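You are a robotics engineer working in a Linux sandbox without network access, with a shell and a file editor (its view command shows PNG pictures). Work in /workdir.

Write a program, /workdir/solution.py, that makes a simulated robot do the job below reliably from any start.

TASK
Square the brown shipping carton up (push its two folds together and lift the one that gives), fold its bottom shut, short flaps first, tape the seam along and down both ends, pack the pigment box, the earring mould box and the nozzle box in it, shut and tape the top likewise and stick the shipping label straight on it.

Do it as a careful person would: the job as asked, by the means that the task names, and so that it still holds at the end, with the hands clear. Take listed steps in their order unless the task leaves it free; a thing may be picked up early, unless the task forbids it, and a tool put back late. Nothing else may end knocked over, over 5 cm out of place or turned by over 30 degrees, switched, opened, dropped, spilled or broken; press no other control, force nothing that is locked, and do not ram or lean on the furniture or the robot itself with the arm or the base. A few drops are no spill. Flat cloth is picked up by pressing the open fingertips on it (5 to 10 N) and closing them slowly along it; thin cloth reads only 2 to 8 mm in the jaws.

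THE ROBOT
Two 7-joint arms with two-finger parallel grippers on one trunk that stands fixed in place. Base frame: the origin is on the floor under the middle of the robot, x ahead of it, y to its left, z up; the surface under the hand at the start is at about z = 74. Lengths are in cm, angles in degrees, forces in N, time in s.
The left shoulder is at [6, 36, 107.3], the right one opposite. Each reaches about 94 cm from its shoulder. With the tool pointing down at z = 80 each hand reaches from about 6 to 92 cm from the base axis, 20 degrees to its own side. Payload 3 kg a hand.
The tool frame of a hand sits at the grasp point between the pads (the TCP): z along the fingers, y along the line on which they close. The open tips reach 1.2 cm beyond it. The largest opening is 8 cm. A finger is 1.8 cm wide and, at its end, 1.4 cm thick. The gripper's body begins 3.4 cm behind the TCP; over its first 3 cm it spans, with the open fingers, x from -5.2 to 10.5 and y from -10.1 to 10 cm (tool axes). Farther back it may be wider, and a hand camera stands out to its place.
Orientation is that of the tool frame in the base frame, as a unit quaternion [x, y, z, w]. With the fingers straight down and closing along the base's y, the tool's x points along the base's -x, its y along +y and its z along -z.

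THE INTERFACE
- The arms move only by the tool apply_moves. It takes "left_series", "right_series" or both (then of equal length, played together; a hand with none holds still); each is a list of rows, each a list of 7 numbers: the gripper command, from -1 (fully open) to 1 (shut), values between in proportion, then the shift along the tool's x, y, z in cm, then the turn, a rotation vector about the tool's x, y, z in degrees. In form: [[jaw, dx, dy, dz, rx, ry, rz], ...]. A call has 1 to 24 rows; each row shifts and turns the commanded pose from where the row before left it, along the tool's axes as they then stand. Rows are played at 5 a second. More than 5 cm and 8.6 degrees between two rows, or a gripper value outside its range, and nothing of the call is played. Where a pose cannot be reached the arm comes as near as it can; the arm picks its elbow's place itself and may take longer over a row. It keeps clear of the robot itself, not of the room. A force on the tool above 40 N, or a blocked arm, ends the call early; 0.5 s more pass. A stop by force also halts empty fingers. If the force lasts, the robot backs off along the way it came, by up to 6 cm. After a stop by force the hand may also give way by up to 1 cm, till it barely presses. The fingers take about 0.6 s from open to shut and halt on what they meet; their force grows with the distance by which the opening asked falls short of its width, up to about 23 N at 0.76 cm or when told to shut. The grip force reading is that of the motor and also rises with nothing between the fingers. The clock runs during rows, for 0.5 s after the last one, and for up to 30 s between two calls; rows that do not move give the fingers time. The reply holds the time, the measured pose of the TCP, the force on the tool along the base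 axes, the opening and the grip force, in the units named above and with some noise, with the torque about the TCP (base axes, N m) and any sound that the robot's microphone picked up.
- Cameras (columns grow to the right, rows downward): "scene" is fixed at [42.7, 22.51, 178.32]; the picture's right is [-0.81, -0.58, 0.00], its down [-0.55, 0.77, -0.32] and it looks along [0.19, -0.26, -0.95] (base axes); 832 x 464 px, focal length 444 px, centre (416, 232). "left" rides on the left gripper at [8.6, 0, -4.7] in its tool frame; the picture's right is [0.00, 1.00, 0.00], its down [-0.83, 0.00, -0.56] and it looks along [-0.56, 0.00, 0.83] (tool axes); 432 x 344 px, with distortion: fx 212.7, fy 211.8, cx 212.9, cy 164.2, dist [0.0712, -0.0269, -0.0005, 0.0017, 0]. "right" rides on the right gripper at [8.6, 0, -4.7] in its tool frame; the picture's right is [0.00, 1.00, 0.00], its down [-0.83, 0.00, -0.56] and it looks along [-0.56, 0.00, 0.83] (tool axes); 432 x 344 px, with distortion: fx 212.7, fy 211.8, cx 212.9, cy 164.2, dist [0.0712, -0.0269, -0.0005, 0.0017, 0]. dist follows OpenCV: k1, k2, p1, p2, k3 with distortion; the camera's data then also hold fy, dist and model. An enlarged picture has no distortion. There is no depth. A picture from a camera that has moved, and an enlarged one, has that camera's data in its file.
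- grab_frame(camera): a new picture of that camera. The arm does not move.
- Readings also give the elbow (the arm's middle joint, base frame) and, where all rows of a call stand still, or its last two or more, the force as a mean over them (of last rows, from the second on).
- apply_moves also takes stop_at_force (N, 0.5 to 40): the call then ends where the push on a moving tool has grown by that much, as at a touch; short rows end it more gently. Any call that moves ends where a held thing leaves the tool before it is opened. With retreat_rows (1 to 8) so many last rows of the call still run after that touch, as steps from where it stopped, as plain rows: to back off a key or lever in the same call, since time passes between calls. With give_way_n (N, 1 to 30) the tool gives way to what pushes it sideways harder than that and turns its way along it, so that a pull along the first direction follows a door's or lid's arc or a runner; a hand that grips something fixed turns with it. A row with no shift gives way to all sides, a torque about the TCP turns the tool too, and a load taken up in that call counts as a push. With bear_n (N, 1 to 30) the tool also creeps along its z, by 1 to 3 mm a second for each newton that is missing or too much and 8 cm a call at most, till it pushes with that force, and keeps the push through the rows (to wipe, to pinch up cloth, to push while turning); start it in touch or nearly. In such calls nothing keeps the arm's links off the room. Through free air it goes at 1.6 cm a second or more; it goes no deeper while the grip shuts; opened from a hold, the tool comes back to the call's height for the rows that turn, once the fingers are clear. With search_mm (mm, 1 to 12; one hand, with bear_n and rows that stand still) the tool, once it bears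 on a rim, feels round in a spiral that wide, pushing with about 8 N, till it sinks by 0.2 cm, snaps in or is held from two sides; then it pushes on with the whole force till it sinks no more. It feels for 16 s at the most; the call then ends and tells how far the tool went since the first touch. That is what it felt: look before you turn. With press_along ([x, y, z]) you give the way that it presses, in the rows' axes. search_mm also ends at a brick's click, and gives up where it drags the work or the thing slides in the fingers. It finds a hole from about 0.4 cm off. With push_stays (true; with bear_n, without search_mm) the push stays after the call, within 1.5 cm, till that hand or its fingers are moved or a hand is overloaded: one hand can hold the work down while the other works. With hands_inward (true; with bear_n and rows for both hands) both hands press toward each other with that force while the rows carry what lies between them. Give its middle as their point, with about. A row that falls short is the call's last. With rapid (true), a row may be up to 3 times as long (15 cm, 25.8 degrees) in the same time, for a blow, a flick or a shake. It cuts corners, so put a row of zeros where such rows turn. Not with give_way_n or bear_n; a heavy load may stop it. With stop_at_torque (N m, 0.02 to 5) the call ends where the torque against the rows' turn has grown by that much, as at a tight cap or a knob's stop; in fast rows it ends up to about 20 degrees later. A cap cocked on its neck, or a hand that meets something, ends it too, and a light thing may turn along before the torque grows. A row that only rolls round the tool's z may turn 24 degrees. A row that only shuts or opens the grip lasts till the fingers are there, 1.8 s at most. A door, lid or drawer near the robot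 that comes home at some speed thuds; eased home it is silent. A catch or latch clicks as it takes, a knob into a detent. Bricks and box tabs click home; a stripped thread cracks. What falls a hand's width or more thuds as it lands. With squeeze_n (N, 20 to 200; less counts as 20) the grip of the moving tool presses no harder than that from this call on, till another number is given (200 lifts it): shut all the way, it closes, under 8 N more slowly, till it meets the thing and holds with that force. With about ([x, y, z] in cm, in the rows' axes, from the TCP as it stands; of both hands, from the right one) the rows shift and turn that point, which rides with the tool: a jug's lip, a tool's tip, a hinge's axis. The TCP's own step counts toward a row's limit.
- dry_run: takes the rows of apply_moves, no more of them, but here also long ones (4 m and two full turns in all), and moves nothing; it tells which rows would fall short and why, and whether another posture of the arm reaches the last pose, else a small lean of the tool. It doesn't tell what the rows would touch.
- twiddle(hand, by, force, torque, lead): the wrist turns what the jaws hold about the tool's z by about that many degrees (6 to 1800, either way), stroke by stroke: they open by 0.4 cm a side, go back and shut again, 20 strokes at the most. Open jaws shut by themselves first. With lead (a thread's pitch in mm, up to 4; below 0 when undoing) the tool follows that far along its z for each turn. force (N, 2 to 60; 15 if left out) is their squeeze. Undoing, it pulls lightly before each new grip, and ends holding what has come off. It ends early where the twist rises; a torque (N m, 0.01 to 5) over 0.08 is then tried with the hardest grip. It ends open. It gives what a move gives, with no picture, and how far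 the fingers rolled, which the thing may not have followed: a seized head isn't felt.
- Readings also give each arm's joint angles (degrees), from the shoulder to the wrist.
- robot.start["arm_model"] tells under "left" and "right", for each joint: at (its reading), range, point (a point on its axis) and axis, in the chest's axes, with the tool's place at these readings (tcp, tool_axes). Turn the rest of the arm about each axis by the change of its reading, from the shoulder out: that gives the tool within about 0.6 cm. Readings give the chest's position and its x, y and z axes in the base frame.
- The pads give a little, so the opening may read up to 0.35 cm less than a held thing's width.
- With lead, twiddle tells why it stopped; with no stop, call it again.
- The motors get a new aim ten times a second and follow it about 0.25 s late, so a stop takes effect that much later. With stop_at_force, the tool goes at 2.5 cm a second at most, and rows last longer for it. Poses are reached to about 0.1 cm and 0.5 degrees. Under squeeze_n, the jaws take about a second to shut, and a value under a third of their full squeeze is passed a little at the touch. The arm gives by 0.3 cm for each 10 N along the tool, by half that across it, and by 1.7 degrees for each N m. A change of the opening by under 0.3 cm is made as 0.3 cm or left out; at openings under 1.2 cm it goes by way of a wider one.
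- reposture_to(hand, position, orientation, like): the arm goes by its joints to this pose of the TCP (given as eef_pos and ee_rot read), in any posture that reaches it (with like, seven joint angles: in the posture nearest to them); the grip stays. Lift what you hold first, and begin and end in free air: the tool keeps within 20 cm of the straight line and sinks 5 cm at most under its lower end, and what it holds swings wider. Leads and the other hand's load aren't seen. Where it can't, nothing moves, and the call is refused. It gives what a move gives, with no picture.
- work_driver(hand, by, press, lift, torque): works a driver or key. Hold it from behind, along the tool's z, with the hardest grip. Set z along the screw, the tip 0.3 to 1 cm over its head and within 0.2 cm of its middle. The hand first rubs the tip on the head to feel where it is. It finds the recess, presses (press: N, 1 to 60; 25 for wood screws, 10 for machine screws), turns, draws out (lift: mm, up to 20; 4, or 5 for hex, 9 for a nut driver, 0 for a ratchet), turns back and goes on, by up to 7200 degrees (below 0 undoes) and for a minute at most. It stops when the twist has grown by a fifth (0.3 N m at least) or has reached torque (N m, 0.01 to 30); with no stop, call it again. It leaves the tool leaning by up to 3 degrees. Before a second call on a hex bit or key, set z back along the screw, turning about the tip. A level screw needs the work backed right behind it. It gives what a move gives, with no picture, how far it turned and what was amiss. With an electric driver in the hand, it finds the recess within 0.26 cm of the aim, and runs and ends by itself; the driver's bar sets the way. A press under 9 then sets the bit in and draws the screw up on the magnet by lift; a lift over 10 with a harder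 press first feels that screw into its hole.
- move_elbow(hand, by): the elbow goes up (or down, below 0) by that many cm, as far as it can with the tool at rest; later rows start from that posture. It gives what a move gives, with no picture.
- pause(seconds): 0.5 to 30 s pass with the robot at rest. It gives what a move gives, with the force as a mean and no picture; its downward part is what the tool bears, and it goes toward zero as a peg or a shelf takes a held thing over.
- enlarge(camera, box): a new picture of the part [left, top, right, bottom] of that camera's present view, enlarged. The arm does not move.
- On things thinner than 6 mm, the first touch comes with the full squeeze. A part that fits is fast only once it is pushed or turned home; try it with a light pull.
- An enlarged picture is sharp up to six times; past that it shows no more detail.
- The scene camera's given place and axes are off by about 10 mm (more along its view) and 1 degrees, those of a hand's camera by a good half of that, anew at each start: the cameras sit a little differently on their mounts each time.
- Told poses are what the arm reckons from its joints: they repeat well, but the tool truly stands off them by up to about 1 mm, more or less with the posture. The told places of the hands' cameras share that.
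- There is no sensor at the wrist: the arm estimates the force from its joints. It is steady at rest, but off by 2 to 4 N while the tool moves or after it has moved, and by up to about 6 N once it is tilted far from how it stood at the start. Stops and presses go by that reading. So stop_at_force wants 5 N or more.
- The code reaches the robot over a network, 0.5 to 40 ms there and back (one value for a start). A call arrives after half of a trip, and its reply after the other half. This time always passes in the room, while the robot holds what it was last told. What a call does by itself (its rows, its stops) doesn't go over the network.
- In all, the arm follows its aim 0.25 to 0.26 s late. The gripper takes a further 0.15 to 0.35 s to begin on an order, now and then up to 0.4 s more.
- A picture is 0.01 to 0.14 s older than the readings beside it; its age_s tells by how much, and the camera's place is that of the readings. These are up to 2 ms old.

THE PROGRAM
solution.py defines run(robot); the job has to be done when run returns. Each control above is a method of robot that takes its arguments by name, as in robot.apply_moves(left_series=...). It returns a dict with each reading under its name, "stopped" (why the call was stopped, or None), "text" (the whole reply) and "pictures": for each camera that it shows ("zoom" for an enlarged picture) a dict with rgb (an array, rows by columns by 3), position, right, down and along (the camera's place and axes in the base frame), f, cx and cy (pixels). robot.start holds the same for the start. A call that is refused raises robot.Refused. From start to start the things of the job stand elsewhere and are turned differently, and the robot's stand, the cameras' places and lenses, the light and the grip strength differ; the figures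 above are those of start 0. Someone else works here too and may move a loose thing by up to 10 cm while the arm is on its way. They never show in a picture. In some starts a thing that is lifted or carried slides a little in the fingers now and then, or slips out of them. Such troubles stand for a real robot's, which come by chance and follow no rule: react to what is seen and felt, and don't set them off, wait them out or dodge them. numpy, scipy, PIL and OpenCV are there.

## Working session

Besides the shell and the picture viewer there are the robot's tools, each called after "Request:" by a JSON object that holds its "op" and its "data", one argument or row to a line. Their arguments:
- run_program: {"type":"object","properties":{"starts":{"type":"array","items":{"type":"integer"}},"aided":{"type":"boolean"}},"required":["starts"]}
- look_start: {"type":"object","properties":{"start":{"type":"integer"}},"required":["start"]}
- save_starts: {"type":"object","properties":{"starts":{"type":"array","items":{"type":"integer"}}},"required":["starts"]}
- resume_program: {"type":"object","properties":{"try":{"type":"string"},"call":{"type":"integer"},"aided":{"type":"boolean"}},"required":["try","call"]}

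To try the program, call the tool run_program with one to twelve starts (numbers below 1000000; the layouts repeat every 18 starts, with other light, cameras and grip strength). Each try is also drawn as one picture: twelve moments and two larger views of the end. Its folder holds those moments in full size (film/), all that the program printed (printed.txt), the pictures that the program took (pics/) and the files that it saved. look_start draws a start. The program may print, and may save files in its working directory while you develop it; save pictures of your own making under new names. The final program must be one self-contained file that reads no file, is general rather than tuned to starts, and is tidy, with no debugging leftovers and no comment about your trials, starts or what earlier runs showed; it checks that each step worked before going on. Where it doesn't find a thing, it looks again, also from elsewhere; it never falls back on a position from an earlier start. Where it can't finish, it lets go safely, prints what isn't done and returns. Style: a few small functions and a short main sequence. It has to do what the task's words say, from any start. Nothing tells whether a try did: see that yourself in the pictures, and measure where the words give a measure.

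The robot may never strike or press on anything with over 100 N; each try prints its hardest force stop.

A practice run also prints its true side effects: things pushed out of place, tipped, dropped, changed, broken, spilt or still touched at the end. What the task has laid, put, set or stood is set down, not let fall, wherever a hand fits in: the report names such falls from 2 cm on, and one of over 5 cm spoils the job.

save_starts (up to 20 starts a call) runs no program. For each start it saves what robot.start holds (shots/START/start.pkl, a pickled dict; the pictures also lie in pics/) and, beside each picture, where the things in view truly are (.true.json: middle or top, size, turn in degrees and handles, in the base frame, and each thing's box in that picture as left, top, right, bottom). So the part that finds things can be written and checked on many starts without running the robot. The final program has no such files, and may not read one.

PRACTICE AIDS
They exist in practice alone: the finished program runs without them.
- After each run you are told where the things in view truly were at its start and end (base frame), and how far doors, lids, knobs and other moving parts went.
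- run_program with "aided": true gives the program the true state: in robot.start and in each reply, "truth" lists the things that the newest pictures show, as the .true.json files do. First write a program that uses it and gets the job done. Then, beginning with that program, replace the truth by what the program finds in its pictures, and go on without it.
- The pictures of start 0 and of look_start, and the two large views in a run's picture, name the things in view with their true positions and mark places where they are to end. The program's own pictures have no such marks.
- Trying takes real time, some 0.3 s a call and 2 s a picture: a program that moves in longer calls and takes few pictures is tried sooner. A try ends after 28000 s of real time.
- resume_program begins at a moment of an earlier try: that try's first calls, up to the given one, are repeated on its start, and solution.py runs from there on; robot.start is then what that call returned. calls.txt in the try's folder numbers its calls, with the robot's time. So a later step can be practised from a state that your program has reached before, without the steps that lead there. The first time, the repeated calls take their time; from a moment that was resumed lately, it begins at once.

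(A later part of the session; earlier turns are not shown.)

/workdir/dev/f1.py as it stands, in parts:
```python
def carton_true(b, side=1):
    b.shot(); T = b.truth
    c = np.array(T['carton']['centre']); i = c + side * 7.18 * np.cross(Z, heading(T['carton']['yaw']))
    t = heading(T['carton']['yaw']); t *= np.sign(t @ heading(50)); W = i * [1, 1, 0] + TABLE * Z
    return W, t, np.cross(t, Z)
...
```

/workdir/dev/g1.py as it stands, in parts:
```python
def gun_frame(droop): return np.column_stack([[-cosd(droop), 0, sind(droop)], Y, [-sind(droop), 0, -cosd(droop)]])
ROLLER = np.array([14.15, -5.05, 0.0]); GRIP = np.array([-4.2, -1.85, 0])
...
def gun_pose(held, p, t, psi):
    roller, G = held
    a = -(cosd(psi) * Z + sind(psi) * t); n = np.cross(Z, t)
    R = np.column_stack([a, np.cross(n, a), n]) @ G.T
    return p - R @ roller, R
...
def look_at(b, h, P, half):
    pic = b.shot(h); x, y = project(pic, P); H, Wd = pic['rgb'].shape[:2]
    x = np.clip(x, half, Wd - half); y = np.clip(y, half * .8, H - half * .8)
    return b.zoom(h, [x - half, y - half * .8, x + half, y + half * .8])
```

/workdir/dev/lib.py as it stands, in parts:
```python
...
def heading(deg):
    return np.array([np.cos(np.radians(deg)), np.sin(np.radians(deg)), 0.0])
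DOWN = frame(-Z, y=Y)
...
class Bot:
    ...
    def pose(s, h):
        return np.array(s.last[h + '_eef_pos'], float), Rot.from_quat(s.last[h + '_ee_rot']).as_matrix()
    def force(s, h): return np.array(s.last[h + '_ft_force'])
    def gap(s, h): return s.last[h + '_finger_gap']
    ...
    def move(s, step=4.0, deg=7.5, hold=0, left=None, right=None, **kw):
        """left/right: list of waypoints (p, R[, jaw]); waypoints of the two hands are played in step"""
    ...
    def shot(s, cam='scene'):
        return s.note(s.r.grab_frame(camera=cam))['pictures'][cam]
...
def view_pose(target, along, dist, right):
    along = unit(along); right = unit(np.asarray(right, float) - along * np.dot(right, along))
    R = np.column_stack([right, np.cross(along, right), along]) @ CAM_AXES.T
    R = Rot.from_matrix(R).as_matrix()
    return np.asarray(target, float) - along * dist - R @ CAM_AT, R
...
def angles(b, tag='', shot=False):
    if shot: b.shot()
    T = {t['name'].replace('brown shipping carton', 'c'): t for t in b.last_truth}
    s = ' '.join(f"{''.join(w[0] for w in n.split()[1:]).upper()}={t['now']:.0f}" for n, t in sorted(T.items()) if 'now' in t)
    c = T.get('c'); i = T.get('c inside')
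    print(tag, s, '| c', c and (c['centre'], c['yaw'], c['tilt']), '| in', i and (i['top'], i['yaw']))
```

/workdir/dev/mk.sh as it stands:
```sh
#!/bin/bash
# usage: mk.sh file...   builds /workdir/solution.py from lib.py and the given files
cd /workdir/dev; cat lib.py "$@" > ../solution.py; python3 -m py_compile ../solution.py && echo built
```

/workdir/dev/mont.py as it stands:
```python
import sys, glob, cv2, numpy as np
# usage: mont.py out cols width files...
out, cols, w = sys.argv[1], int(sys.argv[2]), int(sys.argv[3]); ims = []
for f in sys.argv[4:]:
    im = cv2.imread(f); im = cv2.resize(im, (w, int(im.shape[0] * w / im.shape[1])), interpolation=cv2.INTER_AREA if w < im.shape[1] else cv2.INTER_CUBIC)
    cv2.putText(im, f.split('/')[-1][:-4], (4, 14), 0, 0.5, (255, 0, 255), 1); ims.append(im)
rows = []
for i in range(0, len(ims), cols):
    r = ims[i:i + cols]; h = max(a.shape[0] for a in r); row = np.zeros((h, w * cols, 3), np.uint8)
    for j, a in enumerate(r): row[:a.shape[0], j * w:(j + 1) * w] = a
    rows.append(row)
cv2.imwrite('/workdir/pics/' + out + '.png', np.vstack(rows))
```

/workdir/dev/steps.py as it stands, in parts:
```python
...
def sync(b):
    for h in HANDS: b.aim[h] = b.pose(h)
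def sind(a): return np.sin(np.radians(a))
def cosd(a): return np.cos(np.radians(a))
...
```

```bash
cd /workdir
head -8 runs/057_start0/printed.txt | cut -c1-150; Z=($(ls runs/057_start0/pics/*zoom*.png)); L=($(ls runs/057_start0/pics/*_left.png)); n=${#L[@]}; python3 dev/mont.py lab 2 560 ${L[$((n-4))]} ${L[$((n-3))]} ${L[$((n-2))]} ${Z[-1]}; tail -32 runs/057_start0/calls.txt | tr '\n' ';'
```

```text
  >> taken
near roller t,s,z [-12.12   0.03  -4.29] F [-1.96  0.06 -0.5 ] FL [-2.7  3.2 12.8]
bear roller t,s,z [-11.73   0.03  -4.31] F [-0.88 -0.2  -0.5 ] FL [-2.8  3.3 12.8]
up roller t,s,z [-11.46  -0.06  -0.22] F [-4.15 -0.24  0.8 ] FL [-2.8  3.3 12.8]
same roller t,s,z [-11.56  -0.03  -0.38] F [-3.43 -0.69  0.3 ] FL [-2.7  3.2 12.7]
  >> heard: rip, rip
rim roller t,s,z [-5.97  0.09  1.03] F [-3.78  0.36  8.4 ] FL [-2.2  2.8 12.5]
side t 598.9 | l p [60.1  -5.16 85.93] err [-0.   -0.04  0.93] 0.1deg F [-3.7  4.2 18.7] gap 5.15
337 655.9 s apply_moves;338 657.8 s apply_moves;339 659.7 s apply_moves;340 661.8 s apply_moves;341 664.3 s apply_moves;342 666.9 s apply_moves;343 666.9 s grab_frame;344 666.9 s grab_frame;345 666.9 s grab_frame;346 666.9 s enlarge;347 668.8 s apply_moves;348 668.8 s grab_frame;349 673.9 s apply_moves;350 673.9 s grab_frame;351 673.9 s grab_frame;352 676.4 s apply_moves;353 676.5 s grab_frame;354 676.5 s grab_frame;355 678.4 s apply_moves;356 678.4 s grab_frame;357 678.4 s grab_frame;358 680.3 s apply_moves;359 680.4 s grab_frame;360 680.4 s grab_frame;361 683.7 s apply_moves;362 683.7 s grab_frame;363 683.7 s grab_frame;364 688.8 s apply_moves;365 688.8 s grab_frame;366 688.8 s grab_frame;367 688.9 s grab_frame;368 688.9 s enlarge;
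```

View /workdir/pics/lab.png

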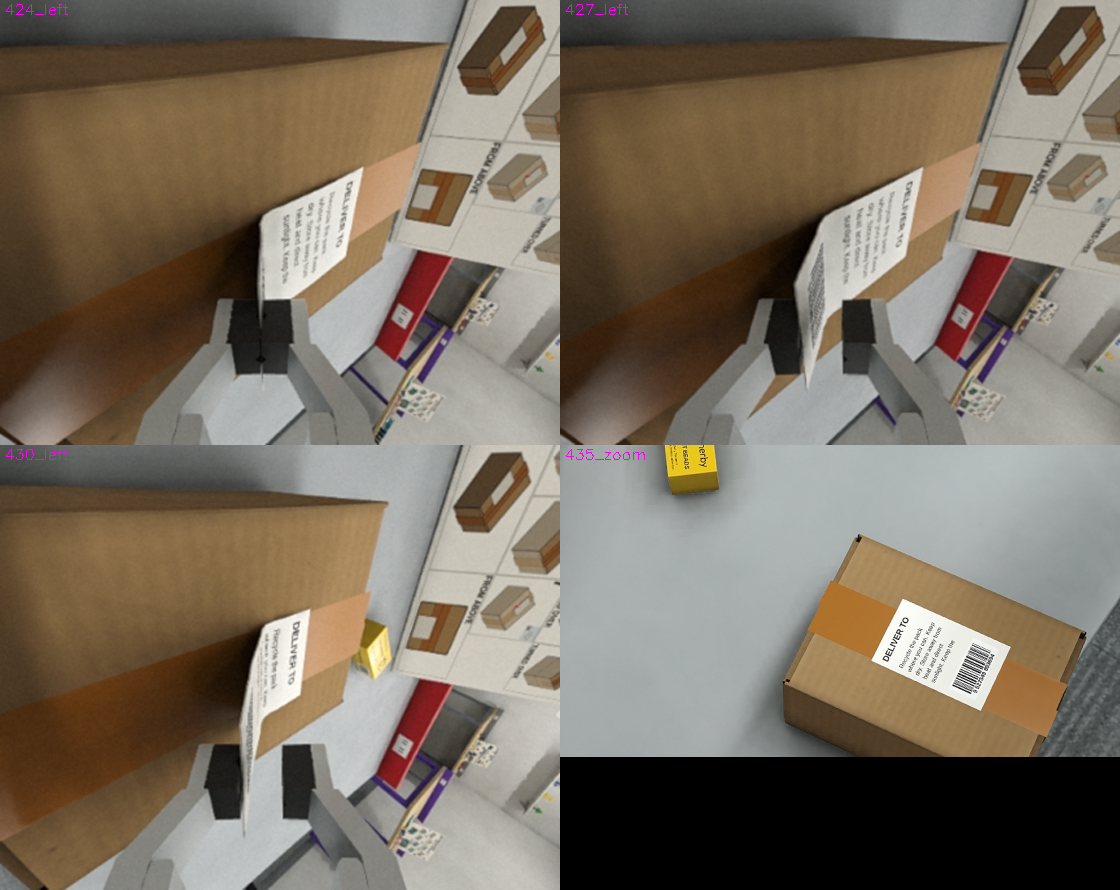

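```bash
cd /workdir; python3 - <<'E'
import cv2
im=cv2.imread('runs/057_start0/film.png'); h,w=im.shape[:2]
a=im[600:,:700]; a=cv2.resize(a[120:330,130:520],None,fx=2.2,fy=2.2,interpolation=cv2.INTER_CUBIC)
b=cv2.imread('runs/057_start0/pics/430_left.png')[0:200,300:432]; b=cv2.resize(b,(int(132*a.shape[0]/200),a.shape[0]),interpolation=cv2.INTER_CUBIC)
cv2.imwrite('pics/lab.png',cv2.hconcat([a,b]))
E
```

```text
(no output)
```

View /workdir/pics/lab.png

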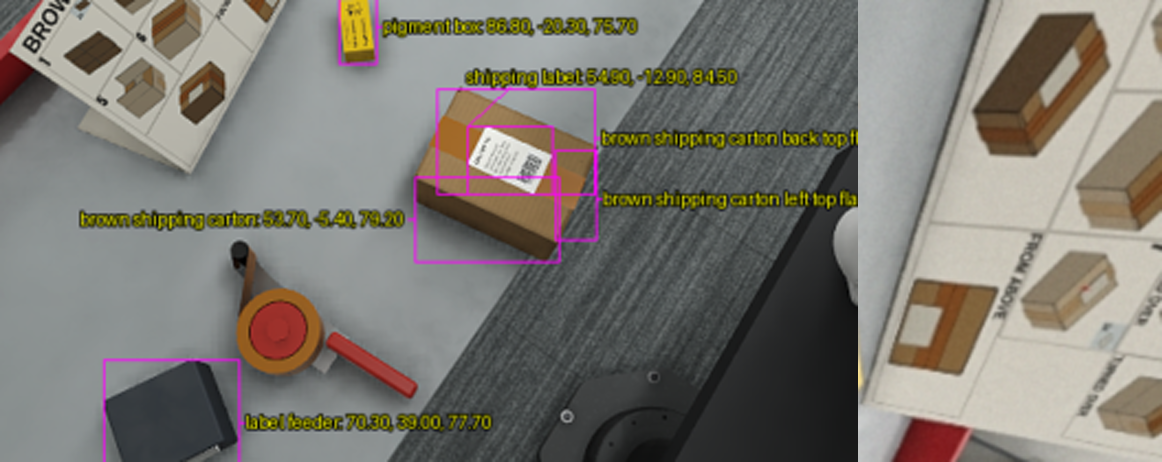

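```bash
cd /workdir; grep -v "^ B\|^ L\|^ F" runs/046_start0/printed.txt | cut -c1-140 | head -24; ls runs/046_start0/pics/*zoom*.png runs/045_start0/pics/*zoom*.png runs/045_start0/pics/*left*.png
```

```text
  >> taken
  >> heard: rip
left off BBF=90 BTF=-0 BW=91 FBF=90 LBF=90 LW=89 RBF=90 RTF=0 RW=89 | c ([59.3, -2.8, 86.1], -165.0, 90) | in ([61.2, -9.7, 90.6], -165.0)
off roller t,s,z [-6.61  0.03  1.01] F [-3.46  2.08 10.8 ] FL [ 0.4 -0.6 -1.7]
side t 246.4 | l p [59.77 -4.13 92.68] err [0.02 0.07 0.33] 0.6deg F [-0.8  0.  19.6] gap 5.2
  >> heard: rip
-3 roller t,s,z [-3.07  0.02  0.98] F [-3.87  0.52 18.3 ] FL [-0.5 -0.1 19.2]
  >> heard: rip
3 roller t,s,z [2.9  0.04 0.97] F [-4.78  1.62 17.7 ] FL [-0.4 -0.4 19.4]
  >> heard: rip, rip
9.5 roller t,s,z [9.52 0.03 0.73] F [-3.03  0.12  8.8 ] FL [-0.6 -0.1 19.8]
rim roller t,s,z [11.61 -0.07 -0.49] F [-1.94  1.45  1.3 ] FL [-0.8  0.4 19.7]
  >> heard: rip
-2 roller t,s,z [11.49 -0.15 -2.24] F [ 1.01  0.48 -0.1 ] FL [-0.8  0.5 19.6]
-5 roller t,s,z [11.43 -0.15 -5.26] F [-0.42  0.41 -0.7 ] FL [-0.8  0.8 19.8]
48 roller t,s,z [11.42 -0.06 -5.21] F [ 2.82  1.07 -1.2 ] FL [-0.7  0.4 19.7]
  >> heard: snap
42 roller t,s,z [11.42 -0.1  -5.22] F [ 3.18  0.13 -0.1 ] FL [-0.4  0.4 19.6]
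36 roller t,s,z [11.66 -0.05 -5.21] F [ 1.02  0.07 -0.9 ] FL [-0.6  0.4 19.8]
30 roller t,s,z [11.86 -0.14 -5.23] F [ 1.98  0.32 -1.6 ] FL [-0.5  0.4 19.6]
24 roller t,s,z [12.16 -0.02 -4.99] F [6.7  0.86 2.7 ] FL [-0.1  0.6 19.4]
out roller t,s,z [13.83 -0.05 -6.14] F [-3.36  0.55  0.3 ] FL [-0.6  0.6 19.6]
up roller t,s,z [16.17 -0.03  2.92] F [ 0.88  0.96 -0.4 ] FL [-0.6  0.5 19.5]
   tape: []
runs/045_start0/pics/140_left.png
runs/045_start0/pics/154_zoom.png
runs/045_start0/pics/160_zoom.png
runs/045_start0/pics/161_left.png
runs/046_start0/pics/177_zoom.png
runs/046_start0/pics/184_zoom.png
runs/046_start0/pics/196_zoom.png
```

```bash
cd /workdir; sed -n '317,326p' runs/057_start0/calls.txt | tr '\n' ';'; cd dev; cat > e22.py <<'E'
def run(robot):
    b = Bot(robot); T = b.truth; b.jaw['left'] = -.3; b.jaw['right'] = 1
    W, t, s = carton_true(b, -1); t, s = -t, -s; top = W + 10.5 * Z
    held = (np.array([-17.42, -3.28, 5.43]), gun_frame(17.6))
    def G(dt, dz, psi): return gun_pose(held, top + dt * t + dz * Z, t, psi)
    def log(tag):
        p, Q = b.pose('right'); w = p + Q @ held[0] - top; F = b.force('right')
        print(tag, 'roller t,s,z', np.array([w @ t, w @ s, w[2]]), 'F', np.array([F @ t, F @ s, F[2]]), 'gap', b.gap('right')); return w @ t
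    log('start'); b.move(right=G(12.2, 0, 55), step=.5, deg=2, hold=2); log('out')
    b.move(right=G(12.2, -7, 55), step=.7, hold=2); log('down')
    for d in (11.8, 11.4, 11.0): b.move(right=G(d, -7, 55), step=.3, hold=3); log(d)
    for psi in (50, 46, 42, 38):
        r = b.move(right=G(11.0, -7, psi), deg=1.5, hold=3); log(psi)
        if 'snap' in r['text']: break
    b.move(right=[G(13.5, -7, psi), G(16, 3, 30), G(5, 20, 15)], step=1.5, hold=3); log('up'); sync(b)
    b.move(left=[(b.aim['left'][0] + 15 * Z + 10 * s, None)], right=(b.aim['right'][0] - 15 * Y, None)); angles(b, shot=True)
    P = top + 10.4 * t - 3 * Z
    b.move(left=(*view_pose(P, -t * cosd(35) - Z * sind(35) - .5 * s, 25, np.cross(-Z, t) * 1), -1), hold=2); look_at(b, 'left', P, 80)
E
./mk.sh steps.py f1.py g1.py p1.py c1.py l1.py e22.py
```

```text
317 597.0 s apply_moves;318 598.9 s apply_moves;319 604.2 s apply_moves;320 609.5 s apply_moves;321 610.4 s apply_moves;322 613.4 s apply_moves;323 617.5 s apply_moves;324 619.4 s apply_moves;325 621.3 s apply_moves;326 623.2 s apply_moves;built
```

Request:
{"op": "resume_program", "data": {
  "try": "057_start0",
  "call": 321,
  "aided": true
}}

```text
start 0: the program ran to its end; ended at 638 s after 17 calls; force stops 0; side effects: po gun is still touched; earring mould box was let fall 3 cm into its place; picture: runs/058_start0/film.png
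truly, at the start (base frame, cm): brown shipping carton middle [59.3, -1.7, 74.2], turned -77.0 degrees; pigment box middle [82.2, -18.5, 75.7], turned 136.0 degrees; brown shipping carton inside top [55.0, -2.7, 81.3], turned -77.0 degrees; earring mould box middle [79.6, -34.5, 75.5], turned -104.0 degrees; nozzle box middle [77.2, 0.9, 75.4], turned -175.0 degrees; shipping label middle [67.2, 40.7, 81.5], turned -118.0 degrees; brown shipping carton back bottom flap middle [54.0, -17.3, 75.1], turned to 0.0 degrees (shut 90.0, open 0.0); brown shipping carton back wall middle [62.4, -15.4, 75.1], turned to 178.0 degrees (shut 90.0, open 0.0); brown shipping carton back top flap middle [70.8, -13.5, 75.1], turned to 0.0 degrees (shut 90.0, open 0.0); red tape gun middle [63.8, 21.2, 76.9], turned 4.0 degrees; brown shipping carton front bottom flap middle [50.9, -3.6, 74.2], turned to 0.0 degrees (shut 90.0, open 0.0); brown shipping carton left bottom flap middle [50.6, -0.6, 74.8], turned to 0.0 degrees (shut 90.0, open 0.0); brown shipping carton left wall middle [58.7, 1.2, 74.8], turned to 2.0 degrees (shut 90.0, open 0.0); brown shipping carton left top flap middle [66.7, 3.0, 74.8], turned to 0.0 degrees (shut 90.0, open 0.0); brown shipping carton front top flap middle [67.8, 0.2, 74.2], turned to 0.0 degrees (shut 90.0, open 0.0); label feeder middle [70.3, 39.0, 77.7], turned -118.0 degrees
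truly, at the end (base frame, cm): brown shipping carton middle [59.7, -3.5, 79.2], turned 13.0 degrees; pigment box middle [86.8, -20.3, 75.7], turned 133.0 degrees; earring mould box middle [64.8, -8.8, 76.3], turned -165.0 degrees; shipping label middle [67.2, 40.7, 81.5], turned -118.0 degrees; red tape gun middle [57.8, -26.7, 119.3], turned 14.0 degrees; brown shipping carton left top flap middle [55.0, -11.9, 83.9], turned to 90.0 degrees (shut 90.0, open 0.0); brown shipping carton left wall middle [51.5, -12.8, 79.2], turned to 89.3 degrees (shut 90.0, open 0.0); brown shipping carton front top flap middle [60.6, -6.9, 84.3], turned to 90.3 degrees (shut 90.0, open 0.0); brown shipping carton left bottom flap middle [55.0, -11.9, 74.5], turned to 89.7 degrees (shut 90.0, open 0.0); brown shipping carton back top flap middle [62.3, -13.9, 84.3], turned to 90.3 degrees (shut 90.0, open 0.0); brown shipping carton back wall middle [63.1, -17.4, 79.2], turned to 90.7 degrees (shut 90.0, open 0.0); brown shipping carton right top flap middle [67.9, -9.0, 83.9], turned to 90.0 degrees (shut 90.0, open 0.0)
truly, parts that move: brown shipping carton back bottom flap turns from 90 (shut) to 0 (open) degrees: 0 at the start, 0 to 0 on the way, 0 at the end; brown shipping carton back wall turns from 90 (shut) to 0 (open) degrees: 178 at the start, 90.7 to 178 on the way, 90.7 at the end; brown shipping carton back top flap turns from 90 (shut) to 0 (open) degrees: 0 at the start, 0 to 90.3 on the way, 90.3 at the end; brown shipping carton front bottom flap turns from 90 (shut) to 0 (open) degrees: 0 at the start, 0 to 90 on the way, 90 at the end; brown shipping carton left bottom flap turns from 90 (shut) to 0 (open) degrees: 0 at the start, 0 to 89.7 on the way, 89.7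 at the end; brown shipping carton left wall turns from 90 (shut) to 0 (open) degrees: 2 at the start, 2 to 89.3 on the way, 89.3 at the end; brown shipping carton left top flap turns from 90 (shut) to 0 (open) degrees: 0 at the start, 0 to 90 on the way, 90 at the end; brown shipping carton front top flap turns from 90 (shut) to 0 (open) degrees: 0 at the start, 0 to 90.3 on the way, 90.3 at the end
start roller t,s,z [11.7   0.29  0.19] F [-0.64  0.98  1.6 ] gap 2.2
out roller t,s,z [12.19 -0.07 -0.07] F [-0.07  0.29  0.2 ] gap 2.2
down roller t,s,z [12.22 -0.04 -6.96] F [ 0.31 -0.03  1.5 ] gap 2.2
11.8 roller t,s,z [11.82 -0.03 -6.99] F [ 1.21  0.08 -0.9 ] gap 2.2
11.4 roller t,s,z [11.63 -0.04 -7.12] F [ 4.43 -0.52  0.5 ] gap 2.2
  >> heard: snap, rip
11.0 roller t,s,z [11.34 -0.06 -7.2 ] F [ 5.66 -0.95  0.  ] gap 2.21
50 roller t,s,z [11.19 -0.02 -7.08] F [ 3.16  0.11 -1.6 ] gap 2.23
46 roller t,s,z [11.14 -0.12 -7.05] F [ 2.93 -1.58 -2.  ] gap 2.23
42 roller t,s,z [11.36  0.04 -7.02] F [11.35 -0.25  3.4 ] gap 2.25
38 roller t,s,z [11.48  0.15 -6.96] F [13.17  1.19  7.5 ] gap 2.3
  >> heard: snap
up roller t,s,z [ 4.9  -0.02 20.01] F [-0.9   1.23 -1.7 ] gap 2.21
 BTF=90 BW=91 FBF=90 FTF=90 LBF=90 LTF=90 LW=89 RTF=90 | c ([59.7, -3.5, 79.2], 13.0, 90) | in None
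```

```bash
cd /workdir; Z=($(ls runs/058_start0/pics/*zoom*.png)); L=($(ls runs/058_start0/pics/*_left.png)); python3 dev/mont.py lab 2 560 ${L[-1]} ${Z[-1]}
```

```text
(no output)
```

View /workdir/pics/lab.png

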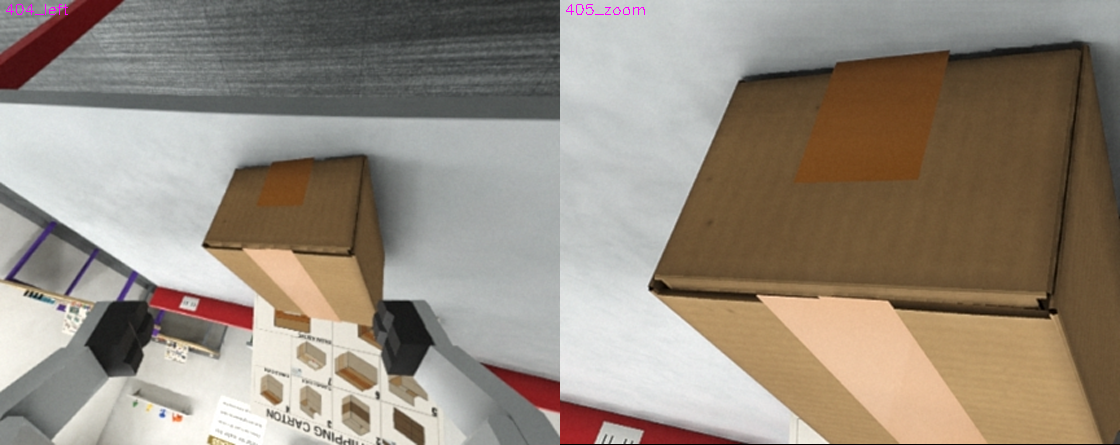

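```bash
cd /workdir; cd dev; cat > e22.py <<'E'
def run(robot):
    b = Bot(robot); T = b.truth; b.jaw['left'] = -.3; b.jaw['right'] = 1
    W, t, s = carton_true(b, -1); t, s = -t, -s; top = W + 10.5 * Z
    held = (np.array([-17.42, -3.28, 5.43]), gun_frame(17.6))
    def G(dt, dz, psi): return gun_pose(held, top + dt * t + dz * Z, t, psi)
    def log(tag):
        b.shot(); g = T['red tape gun']; cen = np.array(g['centre']); d = cen - g['handles'][0]
        p, Q = b.pose('right'); w = p + Q @ held[0] - top; F = b.force('right'); c0 = p + Q @ (held[0] - held[1] @ ROLLER)
        print(tag, 'roller', np.array([w @ t, w[2]]), 'F', np.array([F @ t, F[2]]), 'gap', b.gap('right'), 'gun off', np.array([(cen - c0) @ t, (cen - c0)[2]]), 'carton %.1f' % ((T['carton']['centre'] - W) @ t), T['carton']['tilt'])
    log('start'); b.move(right=G(11.15, -.4, 56), step=.5, deg=2, hold=3); log('in')
    for z in (-1, -1.5, -2, -2.5, -3, -4, -5, -6): b.move(right=G(11.15, z, 56), step=.3, hold=3); log(z)
    look_at(b, 'scene', top + 11 * t, 45)
    for psi in (50, 46, 42, 38):
        r = b.move(right=G(11.15, z, psi), deg=1.5, hold=3); log(psi)
        if 'snap' in r['text']: break
    b.move(right=[G(13.5, z, psi), G(16, 3, 30), G(5, 20, 15)], step=1.5, hold=3); sync(b)
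    b.move(left=[(b.aim['left'][0] + 15 * Z + 10 * s, None)], right=(b.aim['right'][0] - 15 * Y, None))
    for sg in (1, -1):
        P = top + 10.4 * sg * t - 4 * Z
        b.move(left=(*view_pose(P, -sg * t * cosd(40) - Z * sind(40) - .6 * s, 25, np.cross(-Z, sg * t) if sg > 0 else np.cross(-Z, s)), -1), hold=2); look_at(b, 'left', P, 80); b.move(left=(top + 25 * Z + 10 * s, None))
E
./mk.sh steps.py f1.py g1.py p1.py c1.py l1.py e22.py
```

```text
built
```

Request:
{"op": "resume_program", "data": {
  "try": "057_start0",
  "call": 321,
  "aided": true
}}

```text
start 0: the program crashed; ended at 649 s after 38 calls; force stops 1, the hardest at 42 N; side effects: po gun is still touched; earring mould box was let fall 3 cm into its place; picture: runs/059_start0/film.png
truly, at the start (base frame, cm): brown shipping carton middle [59.3, -1.7, 74.2], turned -77.0 degrees; pigment box middle [82.2, -18.5, 75.7], turned 136.0 degrees; brown shipping carton inside top [55.0, -2.7, 81.3], turned -77.0 degrees; earring mould box middle [79.6, -34.5, 75.5], turned -104.0 degrees; nozzle box middle [77.2, 0.9, 75.4], turned -175.0 degrees; shipping label middle [67.2, 40.7, 81.5], turned -118.0 degrees; brown shipping carton back bottom flap middle [54.0, -17.3, 75.1], turned to 0.0 degrees (shut 90.0, open 0.0); brown shipping carton back wall middle [62.4, -15.4, 75.1], turned to 178.0 degrees (shut 90.0, open 0.0); brown shipping carton back top flap middle [70.8, -13.5, 75.1], turned to 0.0 degrees (shut 90.0, open 0.0); red tape gun middle [63.8, 21.2, 76.9], turned 4.0 degrees; brown shipping carton front bottom flap middle [50.9, -3.6, 74.2], turned to 0.0 degrees (shut 90.0, open 0.0); brown shipping carton left bottom flap middle [50.6, -0.6, 74.8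], turned to 0.0 degrees (shut 90.0, open 0.0); brown shipping carton left wall middle [58.7, 1.2, 74.8], turned to 2.0 degrees (shut 90.0, open 0.0); brown shipping carton left top flap middle [66.7, 3.0, 74.8], turned to 0.0 degrees (shut 90.0, open 0.0); brown shipping carton front top flap middle [67.8, 0.2, 74.2], turned to 0.0 degrees (shut 90.0, open 0.0); label feeder middle [70.3, 39.0, 77.7], turned -118.0 degrees
truly, at the end (base frame, cm): brown shipping carton middle [61.3, -2.9, 79.2], turned 18.0 degrees; earring mould box middle [66.8, -7.8, 76.3], turned -160.0 degrees; shipping label middle [67.2, 40.7, 81.5], turned -118.0 degrees; red tape gun middle [57.3, -27.0, 120.5], turned 13.0 degrees; brown shipping carton right top flap middle [69.9, -7.6, 83.9], turned to 89.9 degrees (shut 90.0, open 0.0); brown shipping carton front top flap middle [62.4, -6.3, 84.3], turned to 90.3 degrees (shut 90.0, open 0.0); brown shipping carton back top flap middle [64.8, -13.1, 84.3], turned to 90.3 degrees (shut 90.0, open 0.0); brown shipping carton left top flap middle [57.3, -11.7, 83.9], turned to 89.9 degrees (shut 90.0, open 0.0); brown shipping carton back wall middle [65.9, -16.5, 79.2], turned to 90.8 degrees (shut 90.0, open 0.0); brown shipping carton left wall middle [53.9, -12.9, 79.2], turned to 89.2 degrees (shut 90.0, open 0.0); brown shipping carton left bottom flap middle [57.3, -11.7, 74.5], turned to 89.7 degrees (shut 90.0, open 0.0); leaflet middle [106.7, -6.0, 87.3], turned -77.0 degrees; label feeder middle [70.3, 39.0, 77.7], turned -118.0 degrees
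truly, parts that move: brown shipping carton back bottom flap turns from 90 (shut) to 0 (open) degrees: 0 at the start, 0 to 0 on the way, 0 at the end; brown shipping carton back wall turns from 90 (shut) to 0 (open) degrees: 178 at the start, 90.8 to 178 on the way, 90.8 at the end; brown shipping carton back top flap turns from 90 (shut) to 0 (open) degrees: 0 at the start, 0 to 90.3 on the way, 90.3 at the end; brown shipping carton front bottom flap turns from 90 (shut) to 0 (open) degrees: 0 at the start, 0 to 90 on the way, 90 at the end; brown shipping carton left bottom flap turns from 90 (shut) to 0 (open) degrees: 0 at the start, 0 to 89.7 on the way, 89.7 at the end; brown shipping carton left wall turns from 90 (shut) to 0 (open) degrees: 2 at the start, 2 to 89.2 on the way, 89.2 at the end; brown shipping carton left top flap turns from 90 (shut) to 0 (open) degrees: 0 at the start, 0 to 90 on the way, 89.9 at the end; brown shipping carton front top flap turns from 90 (shut) to 0 (open) degrees: 0 at the start, 0 to 90.3 on the way, 90.3 at the end
start roller [11.7   0.19] F [-0.64  1.6 ] gap 2.2 gun off [-0.06 -0.12] carton -0.0 90
in roller [11.39 -0.56] F [2.27 1.  ] gap 2.21 gun off [-0.03 -0.16] carton -0.0 90
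  >> heard: rip
-1 roller [11.38 -0.81] F [11.76 12.4 ] gap 2.2 gun off [-0.11 -0.07] carton -0.2 90
-1.5 roller [11.29 -0.95] F [18.6 19.6] gap 2.2 gun off [-0.09 -0.09] carton -0.3 90
-2 roller [11.25 -1.34] F [19.98 21.9 ] gap 2.23 gun off [0.1  0.13] carton -0.3 90
-2.5 roller [11.26 -1.84] F [19.67 21.9 ] gap 2.27 gun off [0.3  0.35] carton -0.4 90
-3 roller [11.21 -2.3 ] F [19.48 19.4 ] gap 2.3 gun off [0.65 0.62] carton -0.4 90
-4 roller [11.25 -3.3 ] F [22.27 20.8 ] gap 2.39 gun off [0.88 0.94] carton -0.7 90
-5 roller [11.31 -4.24] F [24.4 21. ] gap 2.48 gun off [0.92 1.16] carton -1.0 90
-6 roller [11.14 -4.84] F [26.08 24.1 ] gap 2.54 gun off [0.98 1.33] carton -1.2 90
  >> stopped in row 5 (right hand): the force on the tool passed its limit at 42 N (the readings are from after the stop); the commanded pose is now the measured one
50 roller [10.88 -4.86] F [-0.94  1.6 ] gap 2.45 gun off [0.91 0.11] carton -1.7 90
46 roller [11.07 -5.85] F [ 0.83 -1.  ] gap 2.43 gun off [0.93 0.15] carton -1.7 90
42 roller [11.07 -5.87] F [ 1.05 -1.2 ] gap 2.43 gun off [0.88 0.22] carton -1.7 90
38 roller [11.01 -5.85] F [ 0.13 -0.6 ] gap 2.41 gun off [0.88 0.33] carton -1.7 90
  >> heard: snap
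  >> left hand out of reach, approached as far as the arm can: row 10 (row 10: the arm is stretched; short by 1.6 cm and 6.0 degrees)
Traceback (most recent call last):
  File "solution.py", line 382, in run
    b.move(left=(*view_pose(P, -sg * t * cosd(40) - Z * sind(40) - .6 * s, 25, np.cross(-Z, sg * t) if sg > 0 else np.cross(-Z, s)), -1), hold=2); look_at(b, 'left', P, 80); b.move(left=(top + 25 * Z + 10 * s, None))
    ~~~~~~^^^^^^^^^^^^^^^^^^^^^^^^^^^^^^^^^^^^^^^^^^^^^^^^^^^^^^^^^^^^^^^^^^^^^^^^^^^^^^^^^^^^^^^^^^^^^^^^^^^^^^^^^^^^^^^^^^^^^^^^^^^^^^^^^^^^^^^
  File "solution.py", line 97, in move
    return s.play(out, hold=hold, **kw)
           ~~~~~~^^^^^^^^^^^^^^^^^^^^^^
  File "solution.py", line 73, in play
    if 'out of reach' in r['text']: raise RuntimeError('held back')
                                    ^^^^^^^^^^^^^^^^^^^^^^^^^^^^^^^
RuntimeError: held back
```

```bash
cd /workdir; cd dev; cat > e23.py <<'E'
def run(robot):
    b = Bot(robot); T = b.truth; g = np.array(T['red tape gun']['centre']); a = heading(T['red tape gun']['yaw']); c = np.cross(Z, a)
    P = g + 13 * a - 3.5 * c
    b.move(right=([45, -45, 110], DOWN))
    for al in (-Z + .05 * a, -Z - .9 * c * 1 - .1 * a, -Z + .9 * c):
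        p, R = view_pose(P, al, 20, -c); b.move(left=[(p + 8 * Z, R, -1), (p, R, -1)], hold=2); look_at(b, 'left', P, 55)
    print(g, a)
E
./mk.sh steps.py f1.py g1.py e23.py
```

```text
built
```

Request:
{"op": "run_program", "data": {
  "starts": [12],
  "aided": true
}}

```text
start 12: the program ran to its end; ended at 16 s after 11 calls; force stops 0; side effects: none; picture: runs/060_start12/film.png
truly, at the start (base frame, cm): brown shipping carton middle [52.0, -11.1, 74.2], turned -86.0 degrees; pigment box middle [77.6, -11.7, 75.7], turned 134.0 degrees; brown shipping carton inside top [47.6, -11.4, 81.3], turned -86.0 degrees; earring mould box middle [72.0, -26.5, 75.5], turned 59.0 degrees; nozzle box middle [76.1, 0.5, 75.4], turned 14.0 degrees; shipping label middle [59.2, 32.5, 81.5], turned -102.0 degrees; red tape gun middle [60.5, 14.8, 76.9], turned -8.0 degrees; brown shipping carton back wall middle [53.0, -25.0, 75.1], turned to 178.0 degrees (shut 90.0, open 0.0); brown shipping carton back bottom flap middle [44.4, -25.7, 75.1], turned to 0.0 degrees (shut 90.0, open 0.0); brown shipping carton back top flap middle [61.6, -24.4, 75.1], turned to 0.0 degrees (shut 90.0, open 0.0); label feeder middle [62.6, 31.8, 77.7], turned -102.0 degrees; brown shipping carton front bottom flap middle [43.4, -11.7, 74.2], turned to 0.0 degrees (shut 90.0, open 0.0); brown shipping carton left bottom flap middle [43.6, -8.7, 74.8], turned to 0.0 degrees (shut 90.0, open 0.0); brown shipping carton left wall middle [51.8, -8.1, 74.8], turned to 2.0 degrees (shut 90.0, open 0.0); brown shipping carton front top flap middle [60.6, -10.5, 74.2], turned to 0.0 degrees (shut 90.0, open 0.0); brown shipping carton left top flap middle [60.0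, -7.5, 74.8], turned to 0.0 degrees (shut 90.0, open 0.0)
truly, at the end (base frame, cm): pigment box middle [77.6, -11.7, 75.7], turned 134.0 degrees; brown shipping carton inside top [47.6, -11.4, 81.3], turned -86.0 degrees; earring mould box middle [72.0, -26.5, 75.5], turned 59.0 degrees; nozzle box middle [76.1, 0.5, 75.4], turned 14.0 degrees; shipping label middle [59.2, 32.5, 81.5], turned -102.0 degrees; red tape gun middle [60.5, 14.8, 76.9], turned -8.0 degrees; brown shipping carton left top flap middle [60.0, -7.5, 74.8], turned to 0.0 degrees (shut 90.0, open 0.0); brown shipping carton front top flap middle [60.6, -10.5, 74.2], turned to 0.0 degrees (shut 90.0, open 0.0); brown shipping carton left wall middle [51.8, -8.1, 74.8], turned to 2.0 degrees (shut 90.0, open 0.0); brown shipping carton left bottom flap middle [43.6, -8.7, 74.8], turned to 0.0 degrees (shut 90.0, open 0.0); brown shipping carton back top flap middle [61.6, -24.4, 75.1], turned to 0.0 degrees (shut 90.0, open 0.0); brown shipping carton front bottom flap middle [43.4, -11.7, 74.2], turned to 0.0 degrees (shut 90.0, open 0.0); label feeder middle [62.6, 31.8, 77.7], turned -102.0 degrees; leaflet middle [98.4, -8.9, 87.3], turned -85.0 degrees; brown shipping carton back wall middle [53.0, -25.0, 75.1], turned to 178.0 degrees (shut 90.0, open 0.0); brown shipping carton back bottom flap middle [44.4, -25.7, 75.1], turned to 0.0 degrees (shut 90.0, open 0.0)
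truly, parts that move: brown shipping carton back wall turns from 90 (shut) to 0 (open) degrees: 178 at the start, 178 to 178 on the way, 178 at the end; brown shipping carton back bottom flap turns from 90 (shut) to 0 (open) degrees: 0 at the start, 0 to 0 on the way, 0 at the end; brown shipping carton back top flap turns from 90 (shut) to 0 (open) degrees: 0 at the start, 0 to 0 on the way, 0 at the end; brown shipping carton front bottom flap turns from 90 (shut) to 0 (open) degrees: 0 at the start, 0 to 0 on the way, 0 at the end; brown shipping carton left bottom flap turns from 90 (shut) to 0 (open) degrees: 0 at the start, 0 to 0 on the way, 0 at the end; brown shipping carton left wall turns from 90 (shut) to 0 (open) degrees: 2 at the start, 2 to 2 on the way, 2 at the end; brown shipping carton front top flap turns from 90 (shut) to 0 (open) degrees: 0 at the start, 0 to 0 on the way, 0 at the end; brown shipping carton left top flap turns from 90 (shut) to 0 (open) degrees: 0 at the start, 0 to 0 on the way, 0 at the end
[60.5 14.8 76.9] [ 0.99 -0.14  0.  ]
```

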